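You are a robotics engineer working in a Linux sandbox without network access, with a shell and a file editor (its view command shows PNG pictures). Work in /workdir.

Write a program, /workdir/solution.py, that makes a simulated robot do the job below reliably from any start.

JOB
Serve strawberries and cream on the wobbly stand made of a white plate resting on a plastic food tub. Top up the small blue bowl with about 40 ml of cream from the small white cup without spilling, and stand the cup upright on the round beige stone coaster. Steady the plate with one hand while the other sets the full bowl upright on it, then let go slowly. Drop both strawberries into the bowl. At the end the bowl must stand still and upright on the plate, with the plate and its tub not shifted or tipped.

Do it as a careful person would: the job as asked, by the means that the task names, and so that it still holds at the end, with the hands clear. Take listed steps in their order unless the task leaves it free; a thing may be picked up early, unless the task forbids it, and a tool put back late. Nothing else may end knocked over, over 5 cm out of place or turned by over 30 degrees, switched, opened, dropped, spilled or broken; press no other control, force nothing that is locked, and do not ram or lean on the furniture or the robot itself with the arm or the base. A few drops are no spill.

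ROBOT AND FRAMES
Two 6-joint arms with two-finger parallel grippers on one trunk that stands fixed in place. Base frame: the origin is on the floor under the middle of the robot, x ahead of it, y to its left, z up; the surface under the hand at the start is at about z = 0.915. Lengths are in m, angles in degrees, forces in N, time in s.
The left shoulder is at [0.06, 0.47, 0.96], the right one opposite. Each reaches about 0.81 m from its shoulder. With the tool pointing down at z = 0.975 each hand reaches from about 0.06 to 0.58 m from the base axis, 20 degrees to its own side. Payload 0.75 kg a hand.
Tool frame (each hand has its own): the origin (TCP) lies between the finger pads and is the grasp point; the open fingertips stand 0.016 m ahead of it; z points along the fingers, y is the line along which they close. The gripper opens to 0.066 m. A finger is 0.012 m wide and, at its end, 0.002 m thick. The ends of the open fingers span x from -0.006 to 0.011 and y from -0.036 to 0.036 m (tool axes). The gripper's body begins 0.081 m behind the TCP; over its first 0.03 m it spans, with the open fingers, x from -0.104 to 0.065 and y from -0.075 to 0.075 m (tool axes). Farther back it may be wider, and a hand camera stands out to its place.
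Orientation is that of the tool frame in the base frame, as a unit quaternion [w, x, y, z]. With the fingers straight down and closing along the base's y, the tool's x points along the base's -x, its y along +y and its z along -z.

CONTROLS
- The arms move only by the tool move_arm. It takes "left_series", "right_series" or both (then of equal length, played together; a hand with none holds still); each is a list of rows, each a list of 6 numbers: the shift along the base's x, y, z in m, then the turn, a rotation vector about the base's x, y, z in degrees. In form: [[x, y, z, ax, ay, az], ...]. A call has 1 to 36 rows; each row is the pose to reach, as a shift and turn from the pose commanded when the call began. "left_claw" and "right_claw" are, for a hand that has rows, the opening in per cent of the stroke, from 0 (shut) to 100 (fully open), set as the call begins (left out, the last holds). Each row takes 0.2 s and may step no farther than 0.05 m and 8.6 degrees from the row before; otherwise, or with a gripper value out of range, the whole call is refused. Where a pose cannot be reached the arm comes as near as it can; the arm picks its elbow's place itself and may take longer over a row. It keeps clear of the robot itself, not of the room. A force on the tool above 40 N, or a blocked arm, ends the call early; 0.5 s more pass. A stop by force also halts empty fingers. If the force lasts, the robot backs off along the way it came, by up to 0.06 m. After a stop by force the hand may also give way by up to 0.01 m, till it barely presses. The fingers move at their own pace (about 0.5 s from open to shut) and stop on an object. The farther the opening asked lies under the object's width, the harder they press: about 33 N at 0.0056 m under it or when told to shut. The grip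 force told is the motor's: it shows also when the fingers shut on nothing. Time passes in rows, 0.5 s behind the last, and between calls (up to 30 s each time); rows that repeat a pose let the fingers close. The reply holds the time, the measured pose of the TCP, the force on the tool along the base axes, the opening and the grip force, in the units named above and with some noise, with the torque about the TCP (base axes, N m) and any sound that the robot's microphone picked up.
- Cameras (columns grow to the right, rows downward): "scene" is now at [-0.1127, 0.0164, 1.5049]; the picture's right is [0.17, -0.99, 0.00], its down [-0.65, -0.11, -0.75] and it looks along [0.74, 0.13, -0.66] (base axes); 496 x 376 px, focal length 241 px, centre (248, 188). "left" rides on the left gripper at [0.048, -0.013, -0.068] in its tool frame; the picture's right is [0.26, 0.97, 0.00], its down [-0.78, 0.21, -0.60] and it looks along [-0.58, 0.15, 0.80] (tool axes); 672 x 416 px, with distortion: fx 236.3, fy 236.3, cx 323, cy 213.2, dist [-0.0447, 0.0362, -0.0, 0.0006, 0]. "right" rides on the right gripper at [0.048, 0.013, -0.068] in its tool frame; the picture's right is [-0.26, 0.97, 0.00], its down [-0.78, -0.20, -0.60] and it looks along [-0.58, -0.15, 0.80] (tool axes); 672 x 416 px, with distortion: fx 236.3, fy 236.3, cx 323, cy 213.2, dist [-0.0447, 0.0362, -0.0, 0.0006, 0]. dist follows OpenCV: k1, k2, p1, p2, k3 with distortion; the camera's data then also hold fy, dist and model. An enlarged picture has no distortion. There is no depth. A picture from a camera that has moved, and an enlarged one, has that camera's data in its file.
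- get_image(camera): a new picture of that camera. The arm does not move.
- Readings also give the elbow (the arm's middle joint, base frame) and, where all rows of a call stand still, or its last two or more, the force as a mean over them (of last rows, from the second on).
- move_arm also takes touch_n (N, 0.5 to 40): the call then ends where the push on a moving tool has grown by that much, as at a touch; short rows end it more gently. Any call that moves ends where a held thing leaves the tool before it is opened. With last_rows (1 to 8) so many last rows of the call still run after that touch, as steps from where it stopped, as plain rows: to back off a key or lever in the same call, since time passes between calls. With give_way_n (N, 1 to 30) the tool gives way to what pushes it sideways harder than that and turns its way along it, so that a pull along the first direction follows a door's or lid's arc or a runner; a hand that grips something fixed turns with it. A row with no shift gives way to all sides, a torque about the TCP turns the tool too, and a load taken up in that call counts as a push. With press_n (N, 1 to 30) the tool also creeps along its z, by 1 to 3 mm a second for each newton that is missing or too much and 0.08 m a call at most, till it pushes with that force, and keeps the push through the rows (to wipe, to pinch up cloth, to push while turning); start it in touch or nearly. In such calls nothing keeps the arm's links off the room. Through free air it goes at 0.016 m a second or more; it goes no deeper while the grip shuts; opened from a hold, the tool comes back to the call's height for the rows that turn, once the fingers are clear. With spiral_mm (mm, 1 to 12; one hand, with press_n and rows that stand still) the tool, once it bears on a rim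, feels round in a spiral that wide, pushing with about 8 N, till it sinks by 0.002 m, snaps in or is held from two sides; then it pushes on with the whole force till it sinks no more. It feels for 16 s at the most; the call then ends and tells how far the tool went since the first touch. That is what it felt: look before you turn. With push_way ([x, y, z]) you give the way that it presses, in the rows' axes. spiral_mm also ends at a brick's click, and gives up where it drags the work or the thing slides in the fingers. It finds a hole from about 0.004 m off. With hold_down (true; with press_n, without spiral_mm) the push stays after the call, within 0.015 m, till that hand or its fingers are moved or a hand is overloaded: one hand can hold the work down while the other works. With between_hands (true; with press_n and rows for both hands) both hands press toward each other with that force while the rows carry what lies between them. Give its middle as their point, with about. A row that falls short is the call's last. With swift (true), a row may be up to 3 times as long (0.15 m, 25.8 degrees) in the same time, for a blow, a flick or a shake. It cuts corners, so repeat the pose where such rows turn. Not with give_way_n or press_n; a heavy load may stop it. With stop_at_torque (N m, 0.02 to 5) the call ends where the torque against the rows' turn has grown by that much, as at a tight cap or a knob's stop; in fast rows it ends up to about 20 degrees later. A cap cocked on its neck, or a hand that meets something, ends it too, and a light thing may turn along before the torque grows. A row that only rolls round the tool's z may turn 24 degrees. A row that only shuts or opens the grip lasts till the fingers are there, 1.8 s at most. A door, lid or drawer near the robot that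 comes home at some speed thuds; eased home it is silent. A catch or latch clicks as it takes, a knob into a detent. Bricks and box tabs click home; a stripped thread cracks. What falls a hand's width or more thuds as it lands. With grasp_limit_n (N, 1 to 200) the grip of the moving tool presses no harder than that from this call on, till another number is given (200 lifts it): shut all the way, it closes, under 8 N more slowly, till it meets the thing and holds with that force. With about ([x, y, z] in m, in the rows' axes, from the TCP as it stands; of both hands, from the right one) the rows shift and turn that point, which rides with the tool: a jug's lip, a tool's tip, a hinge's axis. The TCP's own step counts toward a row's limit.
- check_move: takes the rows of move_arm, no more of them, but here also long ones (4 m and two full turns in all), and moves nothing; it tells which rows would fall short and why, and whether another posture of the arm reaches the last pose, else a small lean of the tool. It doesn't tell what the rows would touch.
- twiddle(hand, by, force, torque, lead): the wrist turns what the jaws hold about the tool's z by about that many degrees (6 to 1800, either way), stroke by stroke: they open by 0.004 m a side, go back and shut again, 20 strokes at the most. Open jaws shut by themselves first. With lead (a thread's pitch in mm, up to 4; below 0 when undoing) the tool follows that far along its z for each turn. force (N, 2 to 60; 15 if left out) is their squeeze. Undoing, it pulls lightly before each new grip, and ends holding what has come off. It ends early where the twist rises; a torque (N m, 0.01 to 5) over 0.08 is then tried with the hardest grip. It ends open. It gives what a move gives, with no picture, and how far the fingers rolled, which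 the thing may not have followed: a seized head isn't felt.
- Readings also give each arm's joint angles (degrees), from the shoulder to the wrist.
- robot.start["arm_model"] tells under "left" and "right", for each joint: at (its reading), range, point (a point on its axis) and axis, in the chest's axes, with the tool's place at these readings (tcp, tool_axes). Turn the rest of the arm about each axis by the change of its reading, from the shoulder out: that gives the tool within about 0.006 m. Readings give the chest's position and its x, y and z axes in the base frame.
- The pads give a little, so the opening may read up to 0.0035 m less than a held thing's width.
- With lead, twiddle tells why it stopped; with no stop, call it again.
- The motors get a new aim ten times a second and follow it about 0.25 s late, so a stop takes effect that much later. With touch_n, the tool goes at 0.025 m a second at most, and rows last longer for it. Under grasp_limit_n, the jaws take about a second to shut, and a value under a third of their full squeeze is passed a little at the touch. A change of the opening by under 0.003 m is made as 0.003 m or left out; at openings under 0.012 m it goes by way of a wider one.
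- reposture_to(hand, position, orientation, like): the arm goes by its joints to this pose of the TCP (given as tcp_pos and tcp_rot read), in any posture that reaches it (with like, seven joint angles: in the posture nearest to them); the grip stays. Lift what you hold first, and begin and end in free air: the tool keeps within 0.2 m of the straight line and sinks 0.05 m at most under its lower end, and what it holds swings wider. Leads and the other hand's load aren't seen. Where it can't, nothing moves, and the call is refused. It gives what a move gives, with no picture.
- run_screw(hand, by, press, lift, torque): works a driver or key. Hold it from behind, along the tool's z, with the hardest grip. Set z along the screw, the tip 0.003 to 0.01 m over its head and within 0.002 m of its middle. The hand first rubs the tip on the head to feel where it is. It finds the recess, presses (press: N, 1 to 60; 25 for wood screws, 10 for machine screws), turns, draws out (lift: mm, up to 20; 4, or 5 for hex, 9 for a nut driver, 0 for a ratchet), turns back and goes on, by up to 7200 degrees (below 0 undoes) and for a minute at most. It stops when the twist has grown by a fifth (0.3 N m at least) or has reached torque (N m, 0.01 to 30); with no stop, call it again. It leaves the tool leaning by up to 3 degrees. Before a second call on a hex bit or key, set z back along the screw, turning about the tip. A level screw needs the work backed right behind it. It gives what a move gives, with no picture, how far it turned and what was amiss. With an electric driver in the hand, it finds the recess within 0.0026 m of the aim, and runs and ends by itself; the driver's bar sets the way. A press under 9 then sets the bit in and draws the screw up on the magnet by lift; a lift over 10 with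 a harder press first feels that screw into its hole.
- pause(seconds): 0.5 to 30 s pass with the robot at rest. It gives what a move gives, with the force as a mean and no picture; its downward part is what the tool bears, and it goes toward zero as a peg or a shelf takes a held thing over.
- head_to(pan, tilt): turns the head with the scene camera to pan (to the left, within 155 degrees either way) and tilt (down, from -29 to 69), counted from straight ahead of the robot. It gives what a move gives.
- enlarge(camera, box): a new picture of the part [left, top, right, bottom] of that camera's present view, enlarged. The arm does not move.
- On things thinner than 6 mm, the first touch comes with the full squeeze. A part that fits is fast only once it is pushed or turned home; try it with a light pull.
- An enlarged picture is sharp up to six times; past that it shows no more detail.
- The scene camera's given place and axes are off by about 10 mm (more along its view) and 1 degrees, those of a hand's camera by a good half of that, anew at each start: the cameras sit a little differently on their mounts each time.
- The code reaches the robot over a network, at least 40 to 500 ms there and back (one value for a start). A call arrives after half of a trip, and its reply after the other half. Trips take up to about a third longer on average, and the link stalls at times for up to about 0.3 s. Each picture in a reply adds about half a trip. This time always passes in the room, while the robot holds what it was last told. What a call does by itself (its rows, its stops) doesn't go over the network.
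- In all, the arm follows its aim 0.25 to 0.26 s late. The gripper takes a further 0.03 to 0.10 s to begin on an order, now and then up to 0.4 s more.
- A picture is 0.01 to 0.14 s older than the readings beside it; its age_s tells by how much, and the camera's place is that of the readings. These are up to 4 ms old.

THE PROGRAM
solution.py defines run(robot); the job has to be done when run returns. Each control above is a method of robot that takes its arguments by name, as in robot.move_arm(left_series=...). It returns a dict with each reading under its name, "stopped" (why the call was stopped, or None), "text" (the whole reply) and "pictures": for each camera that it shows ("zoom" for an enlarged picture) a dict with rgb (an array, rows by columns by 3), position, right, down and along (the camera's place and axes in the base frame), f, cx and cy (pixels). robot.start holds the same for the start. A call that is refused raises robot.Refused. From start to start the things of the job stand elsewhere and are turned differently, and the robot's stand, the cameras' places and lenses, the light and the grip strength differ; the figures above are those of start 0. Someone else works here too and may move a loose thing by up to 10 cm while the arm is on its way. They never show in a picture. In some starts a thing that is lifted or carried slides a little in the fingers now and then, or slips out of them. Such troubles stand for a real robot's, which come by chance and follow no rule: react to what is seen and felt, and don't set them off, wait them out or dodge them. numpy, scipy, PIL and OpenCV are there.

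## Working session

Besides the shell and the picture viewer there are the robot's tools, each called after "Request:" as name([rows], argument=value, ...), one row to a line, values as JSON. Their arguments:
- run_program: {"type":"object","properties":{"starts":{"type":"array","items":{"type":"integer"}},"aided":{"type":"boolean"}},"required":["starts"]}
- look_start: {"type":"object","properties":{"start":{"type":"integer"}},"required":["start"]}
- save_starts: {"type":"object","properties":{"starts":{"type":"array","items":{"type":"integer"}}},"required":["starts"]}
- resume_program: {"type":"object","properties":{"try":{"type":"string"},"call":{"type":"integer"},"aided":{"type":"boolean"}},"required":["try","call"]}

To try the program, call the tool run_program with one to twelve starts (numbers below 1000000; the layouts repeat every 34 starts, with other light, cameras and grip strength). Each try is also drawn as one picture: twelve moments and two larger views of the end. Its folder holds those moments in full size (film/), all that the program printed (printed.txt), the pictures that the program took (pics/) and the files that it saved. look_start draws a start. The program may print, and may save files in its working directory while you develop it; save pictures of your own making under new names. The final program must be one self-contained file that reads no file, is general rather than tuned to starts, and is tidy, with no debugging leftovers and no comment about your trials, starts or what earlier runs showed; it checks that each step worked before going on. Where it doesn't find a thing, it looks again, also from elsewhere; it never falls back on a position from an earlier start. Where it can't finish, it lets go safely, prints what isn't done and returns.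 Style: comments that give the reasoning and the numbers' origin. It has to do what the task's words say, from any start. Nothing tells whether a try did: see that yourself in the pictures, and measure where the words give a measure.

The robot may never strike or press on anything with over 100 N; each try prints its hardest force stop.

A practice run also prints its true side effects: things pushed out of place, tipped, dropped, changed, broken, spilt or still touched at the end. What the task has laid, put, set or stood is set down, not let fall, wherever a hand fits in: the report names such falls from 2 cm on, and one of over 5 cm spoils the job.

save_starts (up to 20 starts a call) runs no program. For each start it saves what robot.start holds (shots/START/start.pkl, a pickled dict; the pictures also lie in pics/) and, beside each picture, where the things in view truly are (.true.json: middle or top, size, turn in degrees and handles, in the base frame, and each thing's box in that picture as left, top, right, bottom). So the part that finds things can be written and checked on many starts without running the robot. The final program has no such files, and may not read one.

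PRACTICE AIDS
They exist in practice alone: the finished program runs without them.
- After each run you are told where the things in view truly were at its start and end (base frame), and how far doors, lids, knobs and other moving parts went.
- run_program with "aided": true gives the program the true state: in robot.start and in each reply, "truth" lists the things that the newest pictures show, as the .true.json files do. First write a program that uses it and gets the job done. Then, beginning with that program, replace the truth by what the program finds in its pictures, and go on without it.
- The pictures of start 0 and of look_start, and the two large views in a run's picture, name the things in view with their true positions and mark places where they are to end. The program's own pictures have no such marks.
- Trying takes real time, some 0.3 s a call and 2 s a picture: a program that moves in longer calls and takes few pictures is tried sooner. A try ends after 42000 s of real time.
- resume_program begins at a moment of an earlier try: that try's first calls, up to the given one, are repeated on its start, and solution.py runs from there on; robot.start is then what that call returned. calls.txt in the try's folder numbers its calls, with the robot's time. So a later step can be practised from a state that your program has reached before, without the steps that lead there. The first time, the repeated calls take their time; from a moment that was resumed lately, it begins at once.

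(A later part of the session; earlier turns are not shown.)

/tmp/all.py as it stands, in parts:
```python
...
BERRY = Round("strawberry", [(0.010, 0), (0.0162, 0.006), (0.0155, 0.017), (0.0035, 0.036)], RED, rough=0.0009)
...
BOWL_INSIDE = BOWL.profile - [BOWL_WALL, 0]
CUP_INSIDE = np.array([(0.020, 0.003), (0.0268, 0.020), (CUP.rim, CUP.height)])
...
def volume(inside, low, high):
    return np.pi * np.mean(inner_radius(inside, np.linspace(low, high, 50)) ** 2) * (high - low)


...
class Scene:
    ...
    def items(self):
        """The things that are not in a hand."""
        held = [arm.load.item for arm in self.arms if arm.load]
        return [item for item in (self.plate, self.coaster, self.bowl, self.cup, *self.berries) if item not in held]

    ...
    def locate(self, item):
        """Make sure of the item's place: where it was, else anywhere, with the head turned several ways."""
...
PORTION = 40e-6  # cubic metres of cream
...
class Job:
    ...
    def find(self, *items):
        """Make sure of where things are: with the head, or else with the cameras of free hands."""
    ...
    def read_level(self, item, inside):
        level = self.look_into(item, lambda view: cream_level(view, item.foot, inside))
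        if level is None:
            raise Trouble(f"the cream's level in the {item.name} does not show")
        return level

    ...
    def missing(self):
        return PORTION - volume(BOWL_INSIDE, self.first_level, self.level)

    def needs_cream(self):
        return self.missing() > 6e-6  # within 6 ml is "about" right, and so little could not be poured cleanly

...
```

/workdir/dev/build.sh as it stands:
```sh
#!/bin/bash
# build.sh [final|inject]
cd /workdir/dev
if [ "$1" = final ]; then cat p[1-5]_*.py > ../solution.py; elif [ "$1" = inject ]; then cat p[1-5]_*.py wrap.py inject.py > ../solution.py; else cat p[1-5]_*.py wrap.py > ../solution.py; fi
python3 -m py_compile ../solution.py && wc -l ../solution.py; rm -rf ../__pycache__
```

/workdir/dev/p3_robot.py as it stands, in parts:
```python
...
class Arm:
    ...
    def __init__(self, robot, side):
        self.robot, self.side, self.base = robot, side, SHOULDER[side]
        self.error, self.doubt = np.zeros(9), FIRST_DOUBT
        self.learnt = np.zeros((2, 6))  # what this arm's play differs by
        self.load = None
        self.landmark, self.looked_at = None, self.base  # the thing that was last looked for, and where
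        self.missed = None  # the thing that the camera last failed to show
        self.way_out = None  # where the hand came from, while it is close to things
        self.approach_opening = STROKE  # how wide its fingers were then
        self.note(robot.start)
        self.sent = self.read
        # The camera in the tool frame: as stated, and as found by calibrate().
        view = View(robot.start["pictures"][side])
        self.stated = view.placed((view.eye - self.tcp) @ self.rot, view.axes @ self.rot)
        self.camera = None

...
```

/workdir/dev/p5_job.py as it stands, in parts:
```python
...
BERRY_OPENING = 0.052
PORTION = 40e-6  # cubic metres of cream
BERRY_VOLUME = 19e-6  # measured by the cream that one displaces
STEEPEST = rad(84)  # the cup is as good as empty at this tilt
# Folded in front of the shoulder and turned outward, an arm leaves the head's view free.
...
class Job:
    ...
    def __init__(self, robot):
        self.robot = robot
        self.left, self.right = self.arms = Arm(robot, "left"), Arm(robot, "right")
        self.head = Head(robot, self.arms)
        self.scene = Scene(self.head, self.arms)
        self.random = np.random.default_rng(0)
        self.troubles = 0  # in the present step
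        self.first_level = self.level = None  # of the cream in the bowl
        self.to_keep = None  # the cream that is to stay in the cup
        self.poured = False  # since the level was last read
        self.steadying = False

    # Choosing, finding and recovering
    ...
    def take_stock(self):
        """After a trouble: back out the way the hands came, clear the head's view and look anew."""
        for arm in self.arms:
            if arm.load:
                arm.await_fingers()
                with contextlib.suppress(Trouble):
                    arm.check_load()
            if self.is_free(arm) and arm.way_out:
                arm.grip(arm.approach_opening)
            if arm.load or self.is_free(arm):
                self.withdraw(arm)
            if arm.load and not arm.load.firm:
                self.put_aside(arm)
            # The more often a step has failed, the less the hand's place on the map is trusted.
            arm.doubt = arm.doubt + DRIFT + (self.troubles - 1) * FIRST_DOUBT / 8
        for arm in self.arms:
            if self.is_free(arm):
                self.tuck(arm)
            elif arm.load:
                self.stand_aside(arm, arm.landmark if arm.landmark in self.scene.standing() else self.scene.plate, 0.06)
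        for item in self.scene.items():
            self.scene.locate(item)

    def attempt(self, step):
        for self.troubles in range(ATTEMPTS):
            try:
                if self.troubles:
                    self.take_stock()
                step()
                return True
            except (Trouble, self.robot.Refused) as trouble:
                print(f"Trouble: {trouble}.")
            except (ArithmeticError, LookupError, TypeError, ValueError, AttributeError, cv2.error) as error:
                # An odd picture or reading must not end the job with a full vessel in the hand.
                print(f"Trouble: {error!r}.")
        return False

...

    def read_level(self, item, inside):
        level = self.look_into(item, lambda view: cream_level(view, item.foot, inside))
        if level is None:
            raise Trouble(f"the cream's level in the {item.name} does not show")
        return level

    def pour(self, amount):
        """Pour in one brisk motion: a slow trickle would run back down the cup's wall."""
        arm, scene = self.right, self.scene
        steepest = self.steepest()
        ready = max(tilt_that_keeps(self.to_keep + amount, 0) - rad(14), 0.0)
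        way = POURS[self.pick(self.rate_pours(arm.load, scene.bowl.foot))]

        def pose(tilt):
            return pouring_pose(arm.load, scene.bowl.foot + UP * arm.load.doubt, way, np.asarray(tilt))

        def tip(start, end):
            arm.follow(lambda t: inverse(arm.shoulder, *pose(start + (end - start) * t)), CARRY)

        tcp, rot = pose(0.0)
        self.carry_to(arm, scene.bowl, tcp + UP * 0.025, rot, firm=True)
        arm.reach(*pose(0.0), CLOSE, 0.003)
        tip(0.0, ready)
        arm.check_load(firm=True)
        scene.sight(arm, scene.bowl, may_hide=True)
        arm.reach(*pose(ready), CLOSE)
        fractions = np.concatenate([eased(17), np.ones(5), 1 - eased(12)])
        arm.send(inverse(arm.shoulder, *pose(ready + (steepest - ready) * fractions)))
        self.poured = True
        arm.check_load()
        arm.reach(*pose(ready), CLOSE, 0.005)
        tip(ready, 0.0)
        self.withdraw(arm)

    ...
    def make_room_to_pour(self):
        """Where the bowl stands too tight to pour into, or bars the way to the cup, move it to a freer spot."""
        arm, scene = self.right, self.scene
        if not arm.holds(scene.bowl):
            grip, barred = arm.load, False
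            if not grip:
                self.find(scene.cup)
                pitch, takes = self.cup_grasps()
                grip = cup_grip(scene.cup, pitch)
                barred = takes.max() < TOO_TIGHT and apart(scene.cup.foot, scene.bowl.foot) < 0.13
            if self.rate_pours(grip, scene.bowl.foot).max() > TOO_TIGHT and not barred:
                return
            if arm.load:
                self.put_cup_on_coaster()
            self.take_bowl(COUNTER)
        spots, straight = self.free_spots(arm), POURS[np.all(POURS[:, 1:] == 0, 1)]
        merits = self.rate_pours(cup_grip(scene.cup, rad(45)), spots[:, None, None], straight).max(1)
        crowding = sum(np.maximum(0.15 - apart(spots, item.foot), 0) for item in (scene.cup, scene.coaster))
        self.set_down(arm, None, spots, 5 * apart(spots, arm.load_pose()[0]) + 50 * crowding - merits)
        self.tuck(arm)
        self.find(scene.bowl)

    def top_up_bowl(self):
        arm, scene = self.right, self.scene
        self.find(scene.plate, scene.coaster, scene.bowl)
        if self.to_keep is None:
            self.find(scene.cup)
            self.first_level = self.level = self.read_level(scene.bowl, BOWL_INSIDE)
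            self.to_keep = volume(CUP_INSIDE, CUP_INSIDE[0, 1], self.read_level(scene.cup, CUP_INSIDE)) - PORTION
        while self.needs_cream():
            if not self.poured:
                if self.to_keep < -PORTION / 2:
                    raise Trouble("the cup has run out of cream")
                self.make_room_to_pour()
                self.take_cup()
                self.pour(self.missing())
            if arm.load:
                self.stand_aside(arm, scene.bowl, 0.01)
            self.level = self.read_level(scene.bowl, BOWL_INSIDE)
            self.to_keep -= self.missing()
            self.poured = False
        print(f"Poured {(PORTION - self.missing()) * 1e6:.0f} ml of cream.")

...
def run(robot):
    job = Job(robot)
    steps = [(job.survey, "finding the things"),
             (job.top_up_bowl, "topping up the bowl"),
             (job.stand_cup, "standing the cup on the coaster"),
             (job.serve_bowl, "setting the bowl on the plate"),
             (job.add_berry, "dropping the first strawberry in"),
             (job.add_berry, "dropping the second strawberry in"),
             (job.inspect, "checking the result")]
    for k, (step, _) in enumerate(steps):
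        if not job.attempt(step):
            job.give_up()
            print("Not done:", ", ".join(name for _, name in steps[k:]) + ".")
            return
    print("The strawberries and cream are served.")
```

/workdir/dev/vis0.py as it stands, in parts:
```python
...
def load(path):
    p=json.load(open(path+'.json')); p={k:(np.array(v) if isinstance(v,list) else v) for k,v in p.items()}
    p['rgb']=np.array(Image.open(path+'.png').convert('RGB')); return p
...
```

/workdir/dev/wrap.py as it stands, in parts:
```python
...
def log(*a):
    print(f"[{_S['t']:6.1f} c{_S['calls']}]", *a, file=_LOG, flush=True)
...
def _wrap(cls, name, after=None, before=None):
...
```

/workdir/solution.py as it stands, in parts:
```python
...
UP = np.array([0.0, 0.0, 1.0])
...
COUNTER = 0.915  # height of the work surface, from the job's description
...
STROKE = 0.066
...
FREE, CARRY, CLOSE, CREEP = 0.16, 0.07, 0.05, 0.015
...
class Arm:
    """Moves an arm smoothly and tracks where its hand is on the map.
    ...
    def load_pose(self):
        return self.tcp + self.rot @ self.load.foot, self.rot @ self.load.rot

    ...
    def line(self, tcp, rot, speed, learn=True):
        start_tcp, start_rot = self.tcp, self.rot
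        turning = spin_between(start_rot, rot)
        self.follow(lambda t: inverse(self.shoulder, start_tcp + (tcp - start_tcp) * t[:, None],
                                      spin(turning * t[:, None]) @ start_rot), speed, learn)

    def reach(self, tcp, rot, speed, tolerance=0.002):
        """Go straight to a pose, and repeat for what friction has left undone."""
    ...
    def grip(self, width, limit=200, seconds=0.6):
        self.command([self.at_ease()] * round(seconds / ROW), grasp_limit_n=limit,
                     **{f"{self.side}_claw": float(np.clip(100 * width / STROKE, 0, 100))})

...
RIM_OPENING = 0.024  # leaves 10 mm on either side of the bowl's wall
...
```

```bash
cd /workdir/dev && mkdir -p old/c19 && cp p[1-5]_*.py inject.py wrap.py old/c19/ && python3 - <<'E'
import glob
def sub(pattern, old, new):
    f, = glob.glob(pattern); s = open(f).read(); assert s.count(old) == 1, (f, old, s.count(old)); open(f, 'w').write(s.replace(old, new))
sub('p3_*.py', """        self.load = None
        self.landmark,""", """        self.load = None
        self.lost = None  # the thing that last slipped out of the fingers
        self.landmark,""")
sub('p3_*.py', """            self.load = None
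            if item.shape is BERRY:""", """            self.load, self.lost = None, item
            if item.shape is BERRY:""")
sub('p5_*.py', """PORTION = 40e-6  # cubic metres of cream
""", """PORTION = 40e-6  # cubic metres of cream
FEW_DROPS = 4e-6  # also about what the levels tell: 1 mm is 2 ml in the cup and 5 ml in the bowl
""")
sub('p5_*.py', """        self.poured = False  # since the level was last read
""", """        self.poured = False  # since the level was last read
        self.spilt = 0.0
""")
sub('p5_*.py', """        for item in self.scene.items():
            self.scene.locate(item)

    def attempt(self, step):""", """        for item in self.scene.items():
            self.scene.locate(item)
        self.check_for_spill()

    def check_for_spill(self):
        \"\"\"A vessel that slipped from the fingers may have slopped over: go on with what it holds now.\"\"\"
        vessel, self.right.lost = self.right.lost, None
        if vessel is self.scene.bowl:
            sunk = self.level - self.read_level(vessel, BOWL_INSIDE)
            self.spilt += volume(BOWL_INSIDE, self.level - sunk, self.level)
            self.first_level, self.level = self.first_level - sunk, self.level - sunk
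        elif vessel is self.scene.cup and self.needs_cream() and not self.poured:
            lacking = self.to_keep + self.missing() - self.cream_in_cup()
            self.spilt, self.to_keep = self.spilt + lacking, self.to_keep - lacking

    def attempt(self, step):""")
sub('p5_*.py', """    def read_level(self, item, inside):
        level =""", """    def read_level(self, item, inside):
        self.find(item)
        level =""")
sub('p5_*.py', """    def pour(self, amount):""", """    def cream_in_cup(self):
        return volume(CUP_INSIDE, CUP_INSIDE[0, 1], self.read_level(self.scene.cup, CUP_INSIDE))

    def pour(self, amount):""")
sub('p5_*.py', """            self.find(scene.cup)
            self.first_level = self.level = self.read_level(scene.bowl, BOWL_INSIDE)
            self.to_keep = volume(CUP_INSIDE, CUP_INSIDE[0, 1], self.read_level(scene.cup, CUP_INSIDE)) - PORTION
""", """            self.first_level = self.level = self.read_level(scene.bowl, BOWL_INSIDE)
            self.to_keep = self.cream_in_cup() - PORTION
""")
sub('p5_*.py', """            print("Not done:", ", ".join(name for _, name in steps[k:]) + ".")
            return
    print("The strawberries and cream are served.")
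""", """            print("Not done:", ", ".join(name for _, name in steps[k:]) + ".")
            break
    else:
        print("The strawberries and cream are served.")
    if job.spilt > FEW_DROPS:
        print(f"Not as asked: about {job.spilt * 1e6:.0f} ml of cream were spilt.")
""")
E
diff <(cat old/c19/p[1-5]_*.py) <(cat p[1-5]_*.py); sed -n '/^class Scene/,/^def way_in/p' p4_*.py | sed -n 45,150p; sed -n 90,130p wrap.py
```

```text
831a832
>         self.lost = None  # the thing that last slipped out of the fingers
1088c1089
<             self.load = None
---
>             self.load, self.lost = None, item
1341a1343
> FEW_DROPS = 4e-6  # also about what the levels tell: 1 mm is 2 ml in the cup and 5 ml in the bowl
1428a1431
>         self.spilt = 0.0
1547a1551,1562
>         self.check_for_spill()
> 
>     def check_for_spill(self):
>         """A vessel that slipped from the fingers may have slopped over: go on with what it holds now."""
>         vessel, self.right.lost = self.right.lost, None
>         if vessel is self.scene.bowl:
>             sunk = self.level - self.read_level(vessel, BOWL_INSIDE)
>             self.spilt += volume(BOWL_INSIDE, self.level - sunk, self.level)
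>             self.first_level, self.level = self.first_level - sunk, self.level - sunk
>         elif vessel is self.scene.cup and self.needs_cream() and not self.poured:
>             lacking = self.to_keep + self.missing() - self.cream_in_cup()
>             self.spilt, self.to_keep = self.spilt + lacking, self.to_keep - lacking
1720a1736
>         self.find(item)
1725a1742,1744
>     def cream_in_cup(self):
>         return volume(CUP_INSIDE, CUP_INSIDE[0, 1], self.read_level(self.scene.cup, CUP_INSIDE))
> 
1786d1804
<             self.find(scene.cup)
1788c1806
<             self.to_keep = volume(CUP_INSIDE, CUP_INSIDE[0, 1], self.read_level(scene.cup, CUP_INSIDE)) - PORTION
---
>             self.to_keep = self.cream_in_cup() - PORTION
2081,2082c2099,2103
<             return
<     print("The strawberries and cream are served.")
---
>             break
>     else:
>         print("The strawberries and cream are served.")
>     if job.spilt > FEW_DROPS:
>         print(f"Not as asked: about {job.spilt * 1e6:.0f} ml of cream were spilt.")
            if abs(other.top[Z] - foot[Z] - item.shape.height) > 0.015 and view.eye[Z] > other.top[Z]:
                in_front = other.top[Z] > foot[Z] + item.shape.height
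            else:
                in_front = apart(view.eye, other.foot) < apart(view.eye, foot)
            if in_front and other is not self.coaster:
                view.cover(other.shape.surface(other.foot), 0.002)

    def fit(self, eye, item, guess, leeway):
        """Fit the item's outline near a guess, in an enlarged picture; the fit gives its shift."""
        model = item.shape.at(guess)
        view = eye.look(model, leeway)
        self.hide(view, item, guess)
        search = leeway * view.focal / view.depth(guess)
        if item is self.plate and not self.levelled:
            # The plate's known size and height tell how the head camera is truly tilted, and how high.
            fit = Fit(lambda x: view.moved(x[2:] - [*x[:2], 0, 0, 0, 0], view.eye), model, np.zeros(8),
                      spread(0.05, 0.05, *[0.01] * 3, *[rad(1)] * 3), search, PLATE.rough, tries=4)
            self.levelled = fit.holds(0.75, 0.7)
            self.head.error += (fit.mean[2:].reshape(2, 3) @ view.axes.T).ravel() * self.levelled
            return fit
        return fit_standing(view, model, search, item.shape.rough)

    def measure(self, eye, item, guess, leeway):
        fit = self.fit(eye, item, guess, leeway)
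        return guess + [*fit.mean[:2], 0] if fit.holds(0.65, 0.4) and fit.score > 0.13 * fit.seen else None

    def seek(self, eye, item, near=None, within=np.inf):
        """Search one camera's whole view for the item: on the plate, on the coaster, on the counter."""
        whole, others = eye.look(), self.standing(but=item)
        bearers = [other for other in others if other.floor and not item.floor]
        for other in others:
            if not other.floor:
                whole.cover(other.shape.surface(other.foot), 0.001)
        for bearer in (*bearers, None):
            if bearer is None and self.plate in others:
                whole.cover(PLATE.surface(self.plate.foot), 0.001)
            height = bearer.seat[Z] if bearer else COUNTER + TUB_HEIGHT * (item is self.plate)
            for guess in candidates(whole, item.shape, height):
                if bearer and not bearer.bears(guess, bearer.shape.radius - 0.01):
                    continue
                if near is None or apart(guess, near) < within:
                    foot = self.measure(eye, item, guess, 0.022)
                    if foot is not None and all(other.floor or apart(foot, other.foot) > 0.02 for other in others):
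                        return foot
        return None

    def locate(self, item):
        """Make sure of the item's place: where it was, else anywhere, with the head turned several ways."""
        self.head.turn_to(HEAD_POSES[0])
        foot = None if item.foot is None else self.measure(self.head, item, item.foot, 0.012)
        for angles in HEAD_POSES:
            if foot is None:
                self.head.turn_to(angles)
                foot = self.seek(self.head, item)
        self.head.turn_to(HEAD_POSES[0])
        item.sure = foot is not None
        if item.sure:
            item.foot = foot

    def review(self, spot):
        """Look whether a thing near a spot has been moved; what an arm hides counts as unmoved."""
        for item in self.standing():
            if apart(item.foot, spot) < 0.2:
                foot = self.measure(self.head, item, item.foot, 0.012)
                if foot is None:
                    foot = self.seek(self.head, item, item.foot, 0.13)
                if foot is not None and apart(foot, item.foot) > MOVED:
                    item.foot = foot
                    raise Trouble(f"the {item.name} has been moved")

    def find_television(self):
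        for angles in HEAD_POSES:
            self.head.turn_to(angles)
            corner = television_corner(self.head.look())
            if corner is not None:
                view = self.head.look(television_edges(corner), 0.04)
                fit = fit_standing(view, television_edges(corner), 0.03 * view.focal / view.depth(corner))
                self.television = corner + [*fit.mean[:2], 0] if fit.holds(0.5) else corner
                break
        self.head.turn_to(HEAD_POSES[0])

    def portrait(self, item):
        """The head's enlarged picture of an item, placed to match its outline; None where it hardly shows."""
        fit = self.fit(self.head, item, item.foot, 0.008)
        return fit.view_of(fit.mean) if fit.holds(0.7, 0.6) else None

    def prospect(self, arm, item, tcp, rot):
        """The share of an item's outline that the hand's camera would show from a pose."""
        view = arm.mounted(arm.masked(arm.camera), tcp, rot)
        self.hide(view, item, item.foot)
        return view.shows(view.project(np.concatenate([edge[1] for edge in item.model(view.eye)]))).mean()

    def sight(self, arm, item, may_hide=False):
        """Correct the hand's place on the map by what its camera shows of the item; gives that picture.

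        With may_hide, it is no trouble if the item is missed where the load has to hide it.
        """
        if arm.landmark is not item:
            # The map errs from thing to thing, the more the farther they are apart.
            off = 0.003 + 0.025 * apart(item.foot, arm.looked_at)
            arm.doubt = arm.doubt + spread(off, off, 0.002, *[0] * 6)
        arm.landmark, arm.looked_at = item, item.foot
        leeway = 0.005 + 1.8 * arm.uncertainty(item.top)
        view = arm.look(item.model, leeway)
        self.hide(view, item, item.foot)
        fit = Fit(lambda error: arm.mounted(view, *arm.pose(error)), item.model, arm.error, arm.doubt,
        for side in ('left', 'right'):
            f = np.linalg.norm(r.get(side + '_wrist_force', 0)); q = r.get(side + '_joint angles')
            if q and abs(f - _S.get(side, 0)) > 3 and f > 31: log(f'      force {side[0]} {f:.0f}', np.array(r[side + '_wrist_force']), 'q', np.array(q)[[1, 3, 5]])
            if q: _S[side] = f
        if r.get('stopped'): log('STOPPED', r['stopped'], [(r[s + '_gripper_width'], r[s + '_grasp_force']) for s in ('left', 'right')])
        for line in r.get('text', '').split('\n'):
            if 'sound' in line.lower() or 'thud' in line.lower(): log('SOUND', line)
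    def __getattr__(self, name):
        def call(*a, **k):
            try:
                r = getattr(self._r, name)(*a, **k)
            except self.Refused as e:
                _S['calls'] += 1; log('REFUSED', name, e); raise
            _S['calls'] += 1; self._note(r); return r
        return call
_run = run
def run(robot):
    try:
        _run(_Robot(robot))
    except Exception:
        log(traceback.format_exc()); print(traceback.format_exc()[-600:])
    log('real time', round(time.time() - _S['t0']), 'cpu', round(time.process_time()))
```

```bash
cd /workdir/dev && cp inject.py old/inject_c19.py && cat > inject.py <<'E'



# ---- DEV ONLY: lets a vessel fall once, to test the reaction to it ----
_I = dict(todo=None)
_check = Arm.check_load
def check_load(self, firm=False):
    if _I['todo'] is None:
        k = int(abs(self.robot.start['right_tcp_pos'][0]) * 1e4) % 3
        _I['todo'] = [{'cup'}, {'bowl'}, {'cup', 'bowl'}][k]; print('INJECT', sorted(_I['todo']))
    f = sys._getframe(1)
    while f.f_code.co_name == 'new': f = f.f_back
    name = self.load.item.name
    if name in _I['todo'] and f.f_code.co_name == 'take_' + name and (name == 'cup' or self.load_pose()[0][Z] < COUNTER + 0.02):
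        _I['todo'].discard(name); log('INJECT drop', name)
        if name == 'bowl':
            self.way_out = self.tcp + UP * 0.09, self.rot
            self.reach(self.tcp + UP * 0.03, self.rot, CLOSE, 0.004)
        tcp = self.tcp
        self.grip(STROKE if name == 'cup' else RIM_OPENING)
        self.line(tcp + UP * 0.03, self.rot, CLOSE); self.way_out = self.tcp + UP * 0.02, self.rot
        self.grip(0, 200, 1.4)
    return _check(self, firm)
Arm.check_load = check_load
_wrap(Job, 'check_for_spill', after=lambda s, a, r: print(f'  spilt so far {s.spilt * 1e6:.1f}, to_keep {s.to_keep * 1e6:.1f}'))
E
./build.sh inject
```

```text
2239 ../solution.py
```

Request:
run_program(starts=[211,75,205,206,207], aided=true)

```text
start 211: the program ran to its end; ended at 488 s after 312 calls; force stops 0; side effects: none; picture: runs/035_start211/film.png
truly, at the start (base frame, m): toothpick cup middle [0.651, -0.343, 0.94], turned -21.0 degrees; meal bowl middle [0.442, -0.31, 0.945], turned 129.0 degrees; sandstone coaster middle [0.67, -0.22, 0.918], turned 90.0 degrees; side plate middle [0.51, -0.09, 0.988], turned 90.0 degrees; hulled strawberry middle [0.47, 0.27, 0.933], turned 90.0 degrees; hulled strawberry middle [0.5, 0.15, 0.933], turned 90.0 degrees; television plug middle [0.405, -0.774, 0.994], turned -180.0 degrees; television middle [0.51, -0.685, 1.093], turned 90.0 degrees; bread roll middle [0.548, 0.48, 0.962]; television cord middle [0.436, -0.642, 0.933]; coupon book middle [0.555, 0.515, 0.937], turned 74.0 degrees; crossword book middle [0.55, 0.485, 0.921], turned 78.0 degrees
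truly, at the end (base frame, m): toothpick cup middle [0.673, -0.219, 0.947], turned 41.0 degrees; meal bowl middle [0.513, -0.086, 1.013], turned 172.0 degrees; sandstone coaster middle [0.67, -0.22, 0.918], turned 90.0 degrees; side plate middle [0.51, -0.089, 0.988], turned 90.0 degrees; hulled strawberry middle [0.496, -0.082, 1.017], turned 66.0 degrees; hulled strawberry middle [0.528, -0.095, 1.017], turned 131.0 degrees; television cord middle [0.436, -0.642, 0.933]; television middle [0.51, -0.685, 1.093], turned 90.0 degrees; television plug middle [0.405, -0.774, 0.994], turned -180.0 degrees; bread roll middle [0.548, 0.48, 0.962]; coupon book middle [0.555, 0.515, 0.937], turned 74.0 degrees; crossword book middle [0.55, 0.485, 0.921], turned 78.0 degrees
truly, parts that move: television power button slides from 0 (shut) to 2 (open) mm: -0 at the start, -0 to -0 on the way, -0 at the end; island linen top drawer slides from 0 (shut) to 400 (open) mm: 0 at the start, 0 to 0 on the way, 0 at the end; island pan drawer slides from 0 (shut) to 400 (open) mm: 0 at the start, 0 to 0 on the way, 0 at the end
INJECT ['bowl', 'cup']
Trouble: the cup is not in the hand.
  spilt so far 1.2, to_keep 12.7
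Poured 42 ml of cream.
Trouble: the bowl is not in the hand.
  spilt so far 2.0, to_keep 14.7
The strawberries and cream are served.

start 75: the program ran to its end; ended at 593 s after 333 calls; force stops 0; side effects: none; picture: runs/035_start75/film.png
truly, at the start (base frame, m): toothpick cup middle [0.651, -0.343, 0.94], turned -21.0 degrees; meal bowl middle [0.442, -0.31, 0.945], turned 129.0 degrees; sandstone coaster middle [0.67, -0.22, 0.918], turned 90.0 degrees; side plate middle [0.51, -0.09, 0.988], turned 90.0 degrees; hulled strawberry middle [0.47, 0.27, 0.933], turned 90.0 degrees; hulled strawberry middle [0.5, 0.15, 0.933], turned 90.0 degrees; bread roll middle [0.548, 0.48, 0.962]; television power button middle [0.51, -0.394, 1.005], slid to -0.0 (shut 0.0, open 0.002); food tub middle [0.51, -0.09, 0.945], turned 90.0 degrees; coupon book middle [0.555, 0.515, 0.937], turned 74.0 degrees; crossword book middle [0.55, 0.485, 0.921], turned 78.0 degrees
truly, at the end (base frame, m): toothpick cup middle [0.672, -0.22, 0.947], turned 44.0 degrees; meal bowl middle [0.511, -0.087, 1.013], turned 159.0 degrees; sandstone coaster middle [0.67, -0.22, 0.918], turned 90.0 degrees; side plate middle [0.51, -0.089, 0.988], turned 90.0 degrees; hulled strawberry middle [0.494, -0.094, 1.016], turned 35.0 degrees; hulled strawberry middle [0.527, -0.093, 1.012], turned 25.0 degrees; television cord middle [0.436, -0.642, 0.933]; television middle [0.51, -0.685, 1.093], turned 90.0 degrees; television plug middle [0.405, -0.774, 0.994], turned -180.0 degrees; bread roll middle [0.548, 0.48, 0.962]; coupon book middle [0.555, 0.515, 0.937], turned 74.0 degrees; crossword book middle [0.55, 0.485, 0.921], turned 78.0 degrees
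truly, parts that move: television power button slides from 0 (shut) to 2 (open) mm: -0 at the start, -0 to -0 on the way, -0 at the end; island linen top drawer slides from 0 (shut) to 400 (open) mm: 0 at the start, 0 to 0 on the way, 0 at the end; island pan drawer slides from 0 (shut) to 400 (open) mm: 0 at the start, 0 to 0 on the way, 0 at the end
INJECT ['bowl', 'cup']
Trouble: the cup is not in the hand.
  spilt so far 0.8, to_keep 13.1
Poured 40 ml of cream.
Trouble: the bowl is not in the hand.
  spilt so far 3.2, to_keep 13.4
The strawberries and cream are served.

start 205: the program ran to its end; ended at 441 s after 249 calls; force stops 0; side effects: spilled 6 ml or g; something was spilt; picture: runs/035_start205/film.png
truly, at the start (base frame, m): toothpick cup middle [0.588, -0.285, 0.94], turned 23.0 degrees; meal bowl middle [0.305, -0.142, 0.945], turned -111.0 degrees; sandstone coaster middle [0.57, -0.12, 0.918], turned 90.0 degrees; side plate middle [0.41, 0.01, 0.988], turned 90.0 degrees; hulled strawberry middle [0.37, 0.37, 0.933], turned 90.0 degrees; hulled strawberry middle [0.4, 0.25, 0.933], turned 90.0 degrees; television plug middle [0.305, -0.674, 0.994], turned 180.0 degrees; television middle [0.414, -0.585, 1.093], turned 89.0 degrees; bread roll middle [0.448, 0.58, 0.962]; television cord middle [0.338, -0.542, 0.933]; crossword book middle [0.45, 0.585, 0.921], turned 78.0 degrees; coupon book middle [0.455, 0.615, 0.937], turned 74.0 degrees; soda maker middle [0.472, -0.99, 1.12], turned 90.0 degrees
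truly, at the end (base frame, m): toothpick cup middle [0.58, -0.128, 0.947], turned 152.0 degrees; meal bowl middle [0.411, 0.014, 1.013], turned -103.0 degrees; sandstone coaster middle [0.57, -0.12, 0.918], turned 90.0 degrees; side plate middle [0.411, 0.011, 0.988], turned 90.0 degrees; hulled strawberry middle [0.398, 0.031, 1.016], turned 85.0 degrees; hulled strawberry middle [0.429, 0.018, 1.016], turned 30.0 degrees; television middle [0.414, -0.585, 1.093], turned 89.0 degrees; television plug middle [0.305, -0.674, 0.994], turned 180.0 degrees; television cord middle [0.338, -0.542, 0.933]; bread roll middle [0.448, 0.58, 0.962]; crossword book middle [0.45, 0.585, 0.921], turned 78.0 degrees; coupon book middle [0.455, 0.615, 0.937], turned 74.0 degrees
truly, parts that move: television power button slides from 0 (shut) to 2 (open) mm: -0 at the start, -0 to -0 on the way, -0 at the end; island linen top drawer slides from 0 (shut) to 400 (open) mm: 0 at the start, 0 to 0 on the way, 0 at the end; island pan drawer slides from 0 (shut) to 400 (open) mm: 0 at the start, 0 to 0 on the way, 0 at the end
INJECT ['cup']
Trouble: the cup is not in the hand.
  spilt so far 6.2, to_keep 7.9
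Poured 35 ml of cream.
The strawberries and cream are served.
Not as asked: about 6 ml of cream were spilt.

start 206: the program ran to its end; ended at 472 s after 282 calls; force stops 0; side effects: none; picture: runs/035_start206/film.png
truly, at the start (base frame, m): toothpick cup middle [0.585, -0.354, 0.94], turned 4.0 degrees; meal bowl middle [0.429, -0.225, 0.945], turned 5.0 degrees; sandstone coaster middle [0.57, -0.17, 0.918], turned 90.0 degrees; side plate middle [0.41, -0.04, 0.988], turned 90.0 degrees; hulled strawberry middle [0.37, 0.32, 0.933], turned 90.0 degrees; hulled strawberry middle [0.4, 0.2, 0.933], turned 90.0 degrees; television plug middle [0.305, -0.724, 0.994], turned -180.0 degrees; television middle [0.41, -0.635, 1.093], turned 90.0 degrees; bread roll middle [0.448, 0.53, 0.962]; coupon book middle [0.455, 0.565, 0.937], turned 74.0 degrees; crossword book middle [0.45, 0.535, 0.921], turned 78.0 degrees; television cord middle [0.336, -0.592, 0.933]; soda maker middle [0.472, -1.04, 1.12], turned 90.0 degrees
truly, at the end (base frame, m): toothpick cup middle [0.582, -0.169, 0.947], turned 66.0 degrees; meal bowl middle [0.411, -0.036, 1.013], turned 68.0 degrees; sandstone coaster middle [0.57, -0.17, 0.918], turned 90.0 degrees; side plate middle [0.409, -0.039, 0.988], turned 90.0 degrees; hulled strawberry middle [0.429, -0.037, 1.016], turned 39.0 degrees; hulled strawberry middle [0.396, -0.035, 1.017], turned 104.0 degrees; television middle [0.41, -0.635, 1.093], turned 90.0 degrees; television cord middle [0.336, -0.592, 0.933]; television plug middle [0.305, -0.724, 0.994], turned -180.0 degrees; bread roll middle [0.448, 0.53, 0.962]; coupon book middle [0.455, 0.565, 0.937], turned 74.0 degrees; crossword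 book middle [0.45, 0.535, 0.921], turned 78.0 degrees
truly, parts that move: television power button slides from 0 (shut) to 2 (open) mm: -0 at the start, -0 to -0 on the way, -0 at the end; island linen top drawer slides from 0 (shut) to 400 (open) mm: 0 at the start, 0 to 0 on the way, 0 at the end; remote power button slides from 0 (shut) to 2 (open) mm: -0 at the start, -0 to -0 on the way, -0 at the end; island pan drawer slides from 0 (shut) to 400 (open) mm: 0 at the start, 0 to 0 on the way, 0 at the end
INJECT ['bowl', 'cup']
Trouble: the cup is not in the hand.
  spilt so far 0.1, to_keep 13.3
Poured 41 ml of cream.
Trouble: the bowl is not in the hand.
  spilt so far 2.3, to_keep 14.5
The strawberries and cream are served.

start 207: the program ran to its end; ended at 422 s after 253 calls; force stops 0; side effects: spilled 8 ml or g; something was spilt; picture: runs/035_start207/film.png
truly, at the start (base frame, m): toothpick cup middle [0.561, -0.246, 0.94], turned 55.0 degrees; meal bowl middle [0.424, -0.156, 0.945], turned 121.0 degrees; sandstone coaster middle [0.57, -0.12, 0.918], turned 90.0 degrees; side plate middle [0.41, 0.01, 0.988], turned 90.0 degrees; hulled strawberry middle [0.37, 0.37, 0.933], turned 90.0 degrees; hulled strawberry middle [0.4, 0.25, 0.933], turned 90.0 degrees; food tub middle [0.41, 0.01, 0.945], turned 90.0 degrees; wrapped straw middle [0.57, 0.19, 0.918], turned 82.0 degrees; television middle [0.41, -0.585, 1.093], turned 90.0 degrees; television cord middle [0.336, -0.542, 0.933]
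truly, at the end (base frame, m): toothpick cup middle [0.584, -0.119, 0.947], turned 101.0 degrees; meal bowl middle [0.41, 0.011, 1.013], turned 153.0 degrees; sandstone coaster middle [0.57, -0.12, 0.918], turned 90.0 degrees; side plate middle [0.41, 0.012, 0.988], turned 90.0 degrees; hulled strawberry middle [0.405, 0.029, 1.015], turned 48.0 degrees; hulled strawberry middle [0.411, -0.005, 1.015], turned 89.0 degrees; television middle [0.41, -0.585, 1.093], turned 90.0 degrees; television plug middle [0.305, -0.674, 0.994], turned -180.0 degrees; television cord middle [0.336, -0.542, 0.933]; bread roll middle [0.448, 0.58, 0.962]; crossword book middle [0.45, 0.585, 0.921], turned 78.0 degrees; coupon book middle [0.455, 0.615, 0.937], turned 74.0 degrees
truly, parts that move: television power button slides from 0 (shut) to 2 (open) mm: -0 at the start, -0 to -0 on the way, -0 at the end; island linen top drawer slides from 0 (shut) to 400 (open) mm: 0 at the start, 0 to 0 on the way, 0 at the end; island pan drawer slides from 0 (shut) to 400 (open) mm: 0 at the start, 0 to 0 on the way, 0 at the end
INJECT ['bowl']
Poured 39 ml of cream.
Trouble: the bowl is not in the hand.
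  spilt so far 8.2, to_keep 12.4
The strawberries and cream are served.
Not as asked: about 8 ml of cream were spilt.
```

```bash
cd /workdir && dev/build.sh final && md5sum solution.py && mkdir -p dev/old/final2 && cp solution.py dev/p[1-5]_*.py dev/old/final2/ && grep -n -i "DEV ONLY\|inject\|truth\|pickle\|open(\|imwrite\|start [0-9]\|run [0-9]" solution.py; awk 'length>120' solution.py | wc -l; python3 -m pyflakes solution.py 2>&1 | head; diff dev/old/final1/solution.py solution.py | grep -c '^[<>]'; tail -20 solution.py; ls runs | sed 's/.*start//' | sort -nu | tr '\n' ' '; echo; ls shots | sort -n | tail -3
```

```text
2103 ../solution.py
3d7af9b3936f3b3feaca93811f2dfbd6  solution.py
0
python3.13: No module named pyflakes
31


def run(robot):
    job = Job(robot)
    steps = [(job.survey, "finding the things"),
             (job.top_up_bowl, "topping up the bowl"),
             (job.stand_cup, "standing the cup on the coaster"),
             (job.serve_bowl, "setting the bowl on the plate"),
             (job.add_berry, "dropping the first strawberry in"),
             (job.add_berry, "dropping the second strawberry in"),
             (job.inspect, "checking the result")]
    for k, (step, _) in enumerate(steps):
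        if not job.attempt(step):
            job.give_up()
            print("Not done:", ", ".join(name for _, name in steps[k:]) + ".")
            break
    else:
        print("The strawberries and cream are served.")
    if job.spilt > FEW_DROPS:
        print(f"Not as asked: about {job.spilt * 1e6:.0f} ml of cream were spilt.")
0 2 3 4 5 6 7 8 9 10 11 12 13 14 15 16 17 18 19 22 23 25 26 28 29 30 31 32 33 34 35 36 37 38 40 41 42 43 45 46 47 48 49 50 51 52 53 55 56 57 58 59 60 61 62 63 64 65 66 67 69 70 71 73 74 75 76 77 78 79 80 100 101 102 103 104 105 106 107 108 109 110 111 112 113 114 115 116 117 118 119 120 121 124 125 127 128 130 132 140 144 175 179 186 204 205 206 207 208 209 210 211 
184
185
186
```

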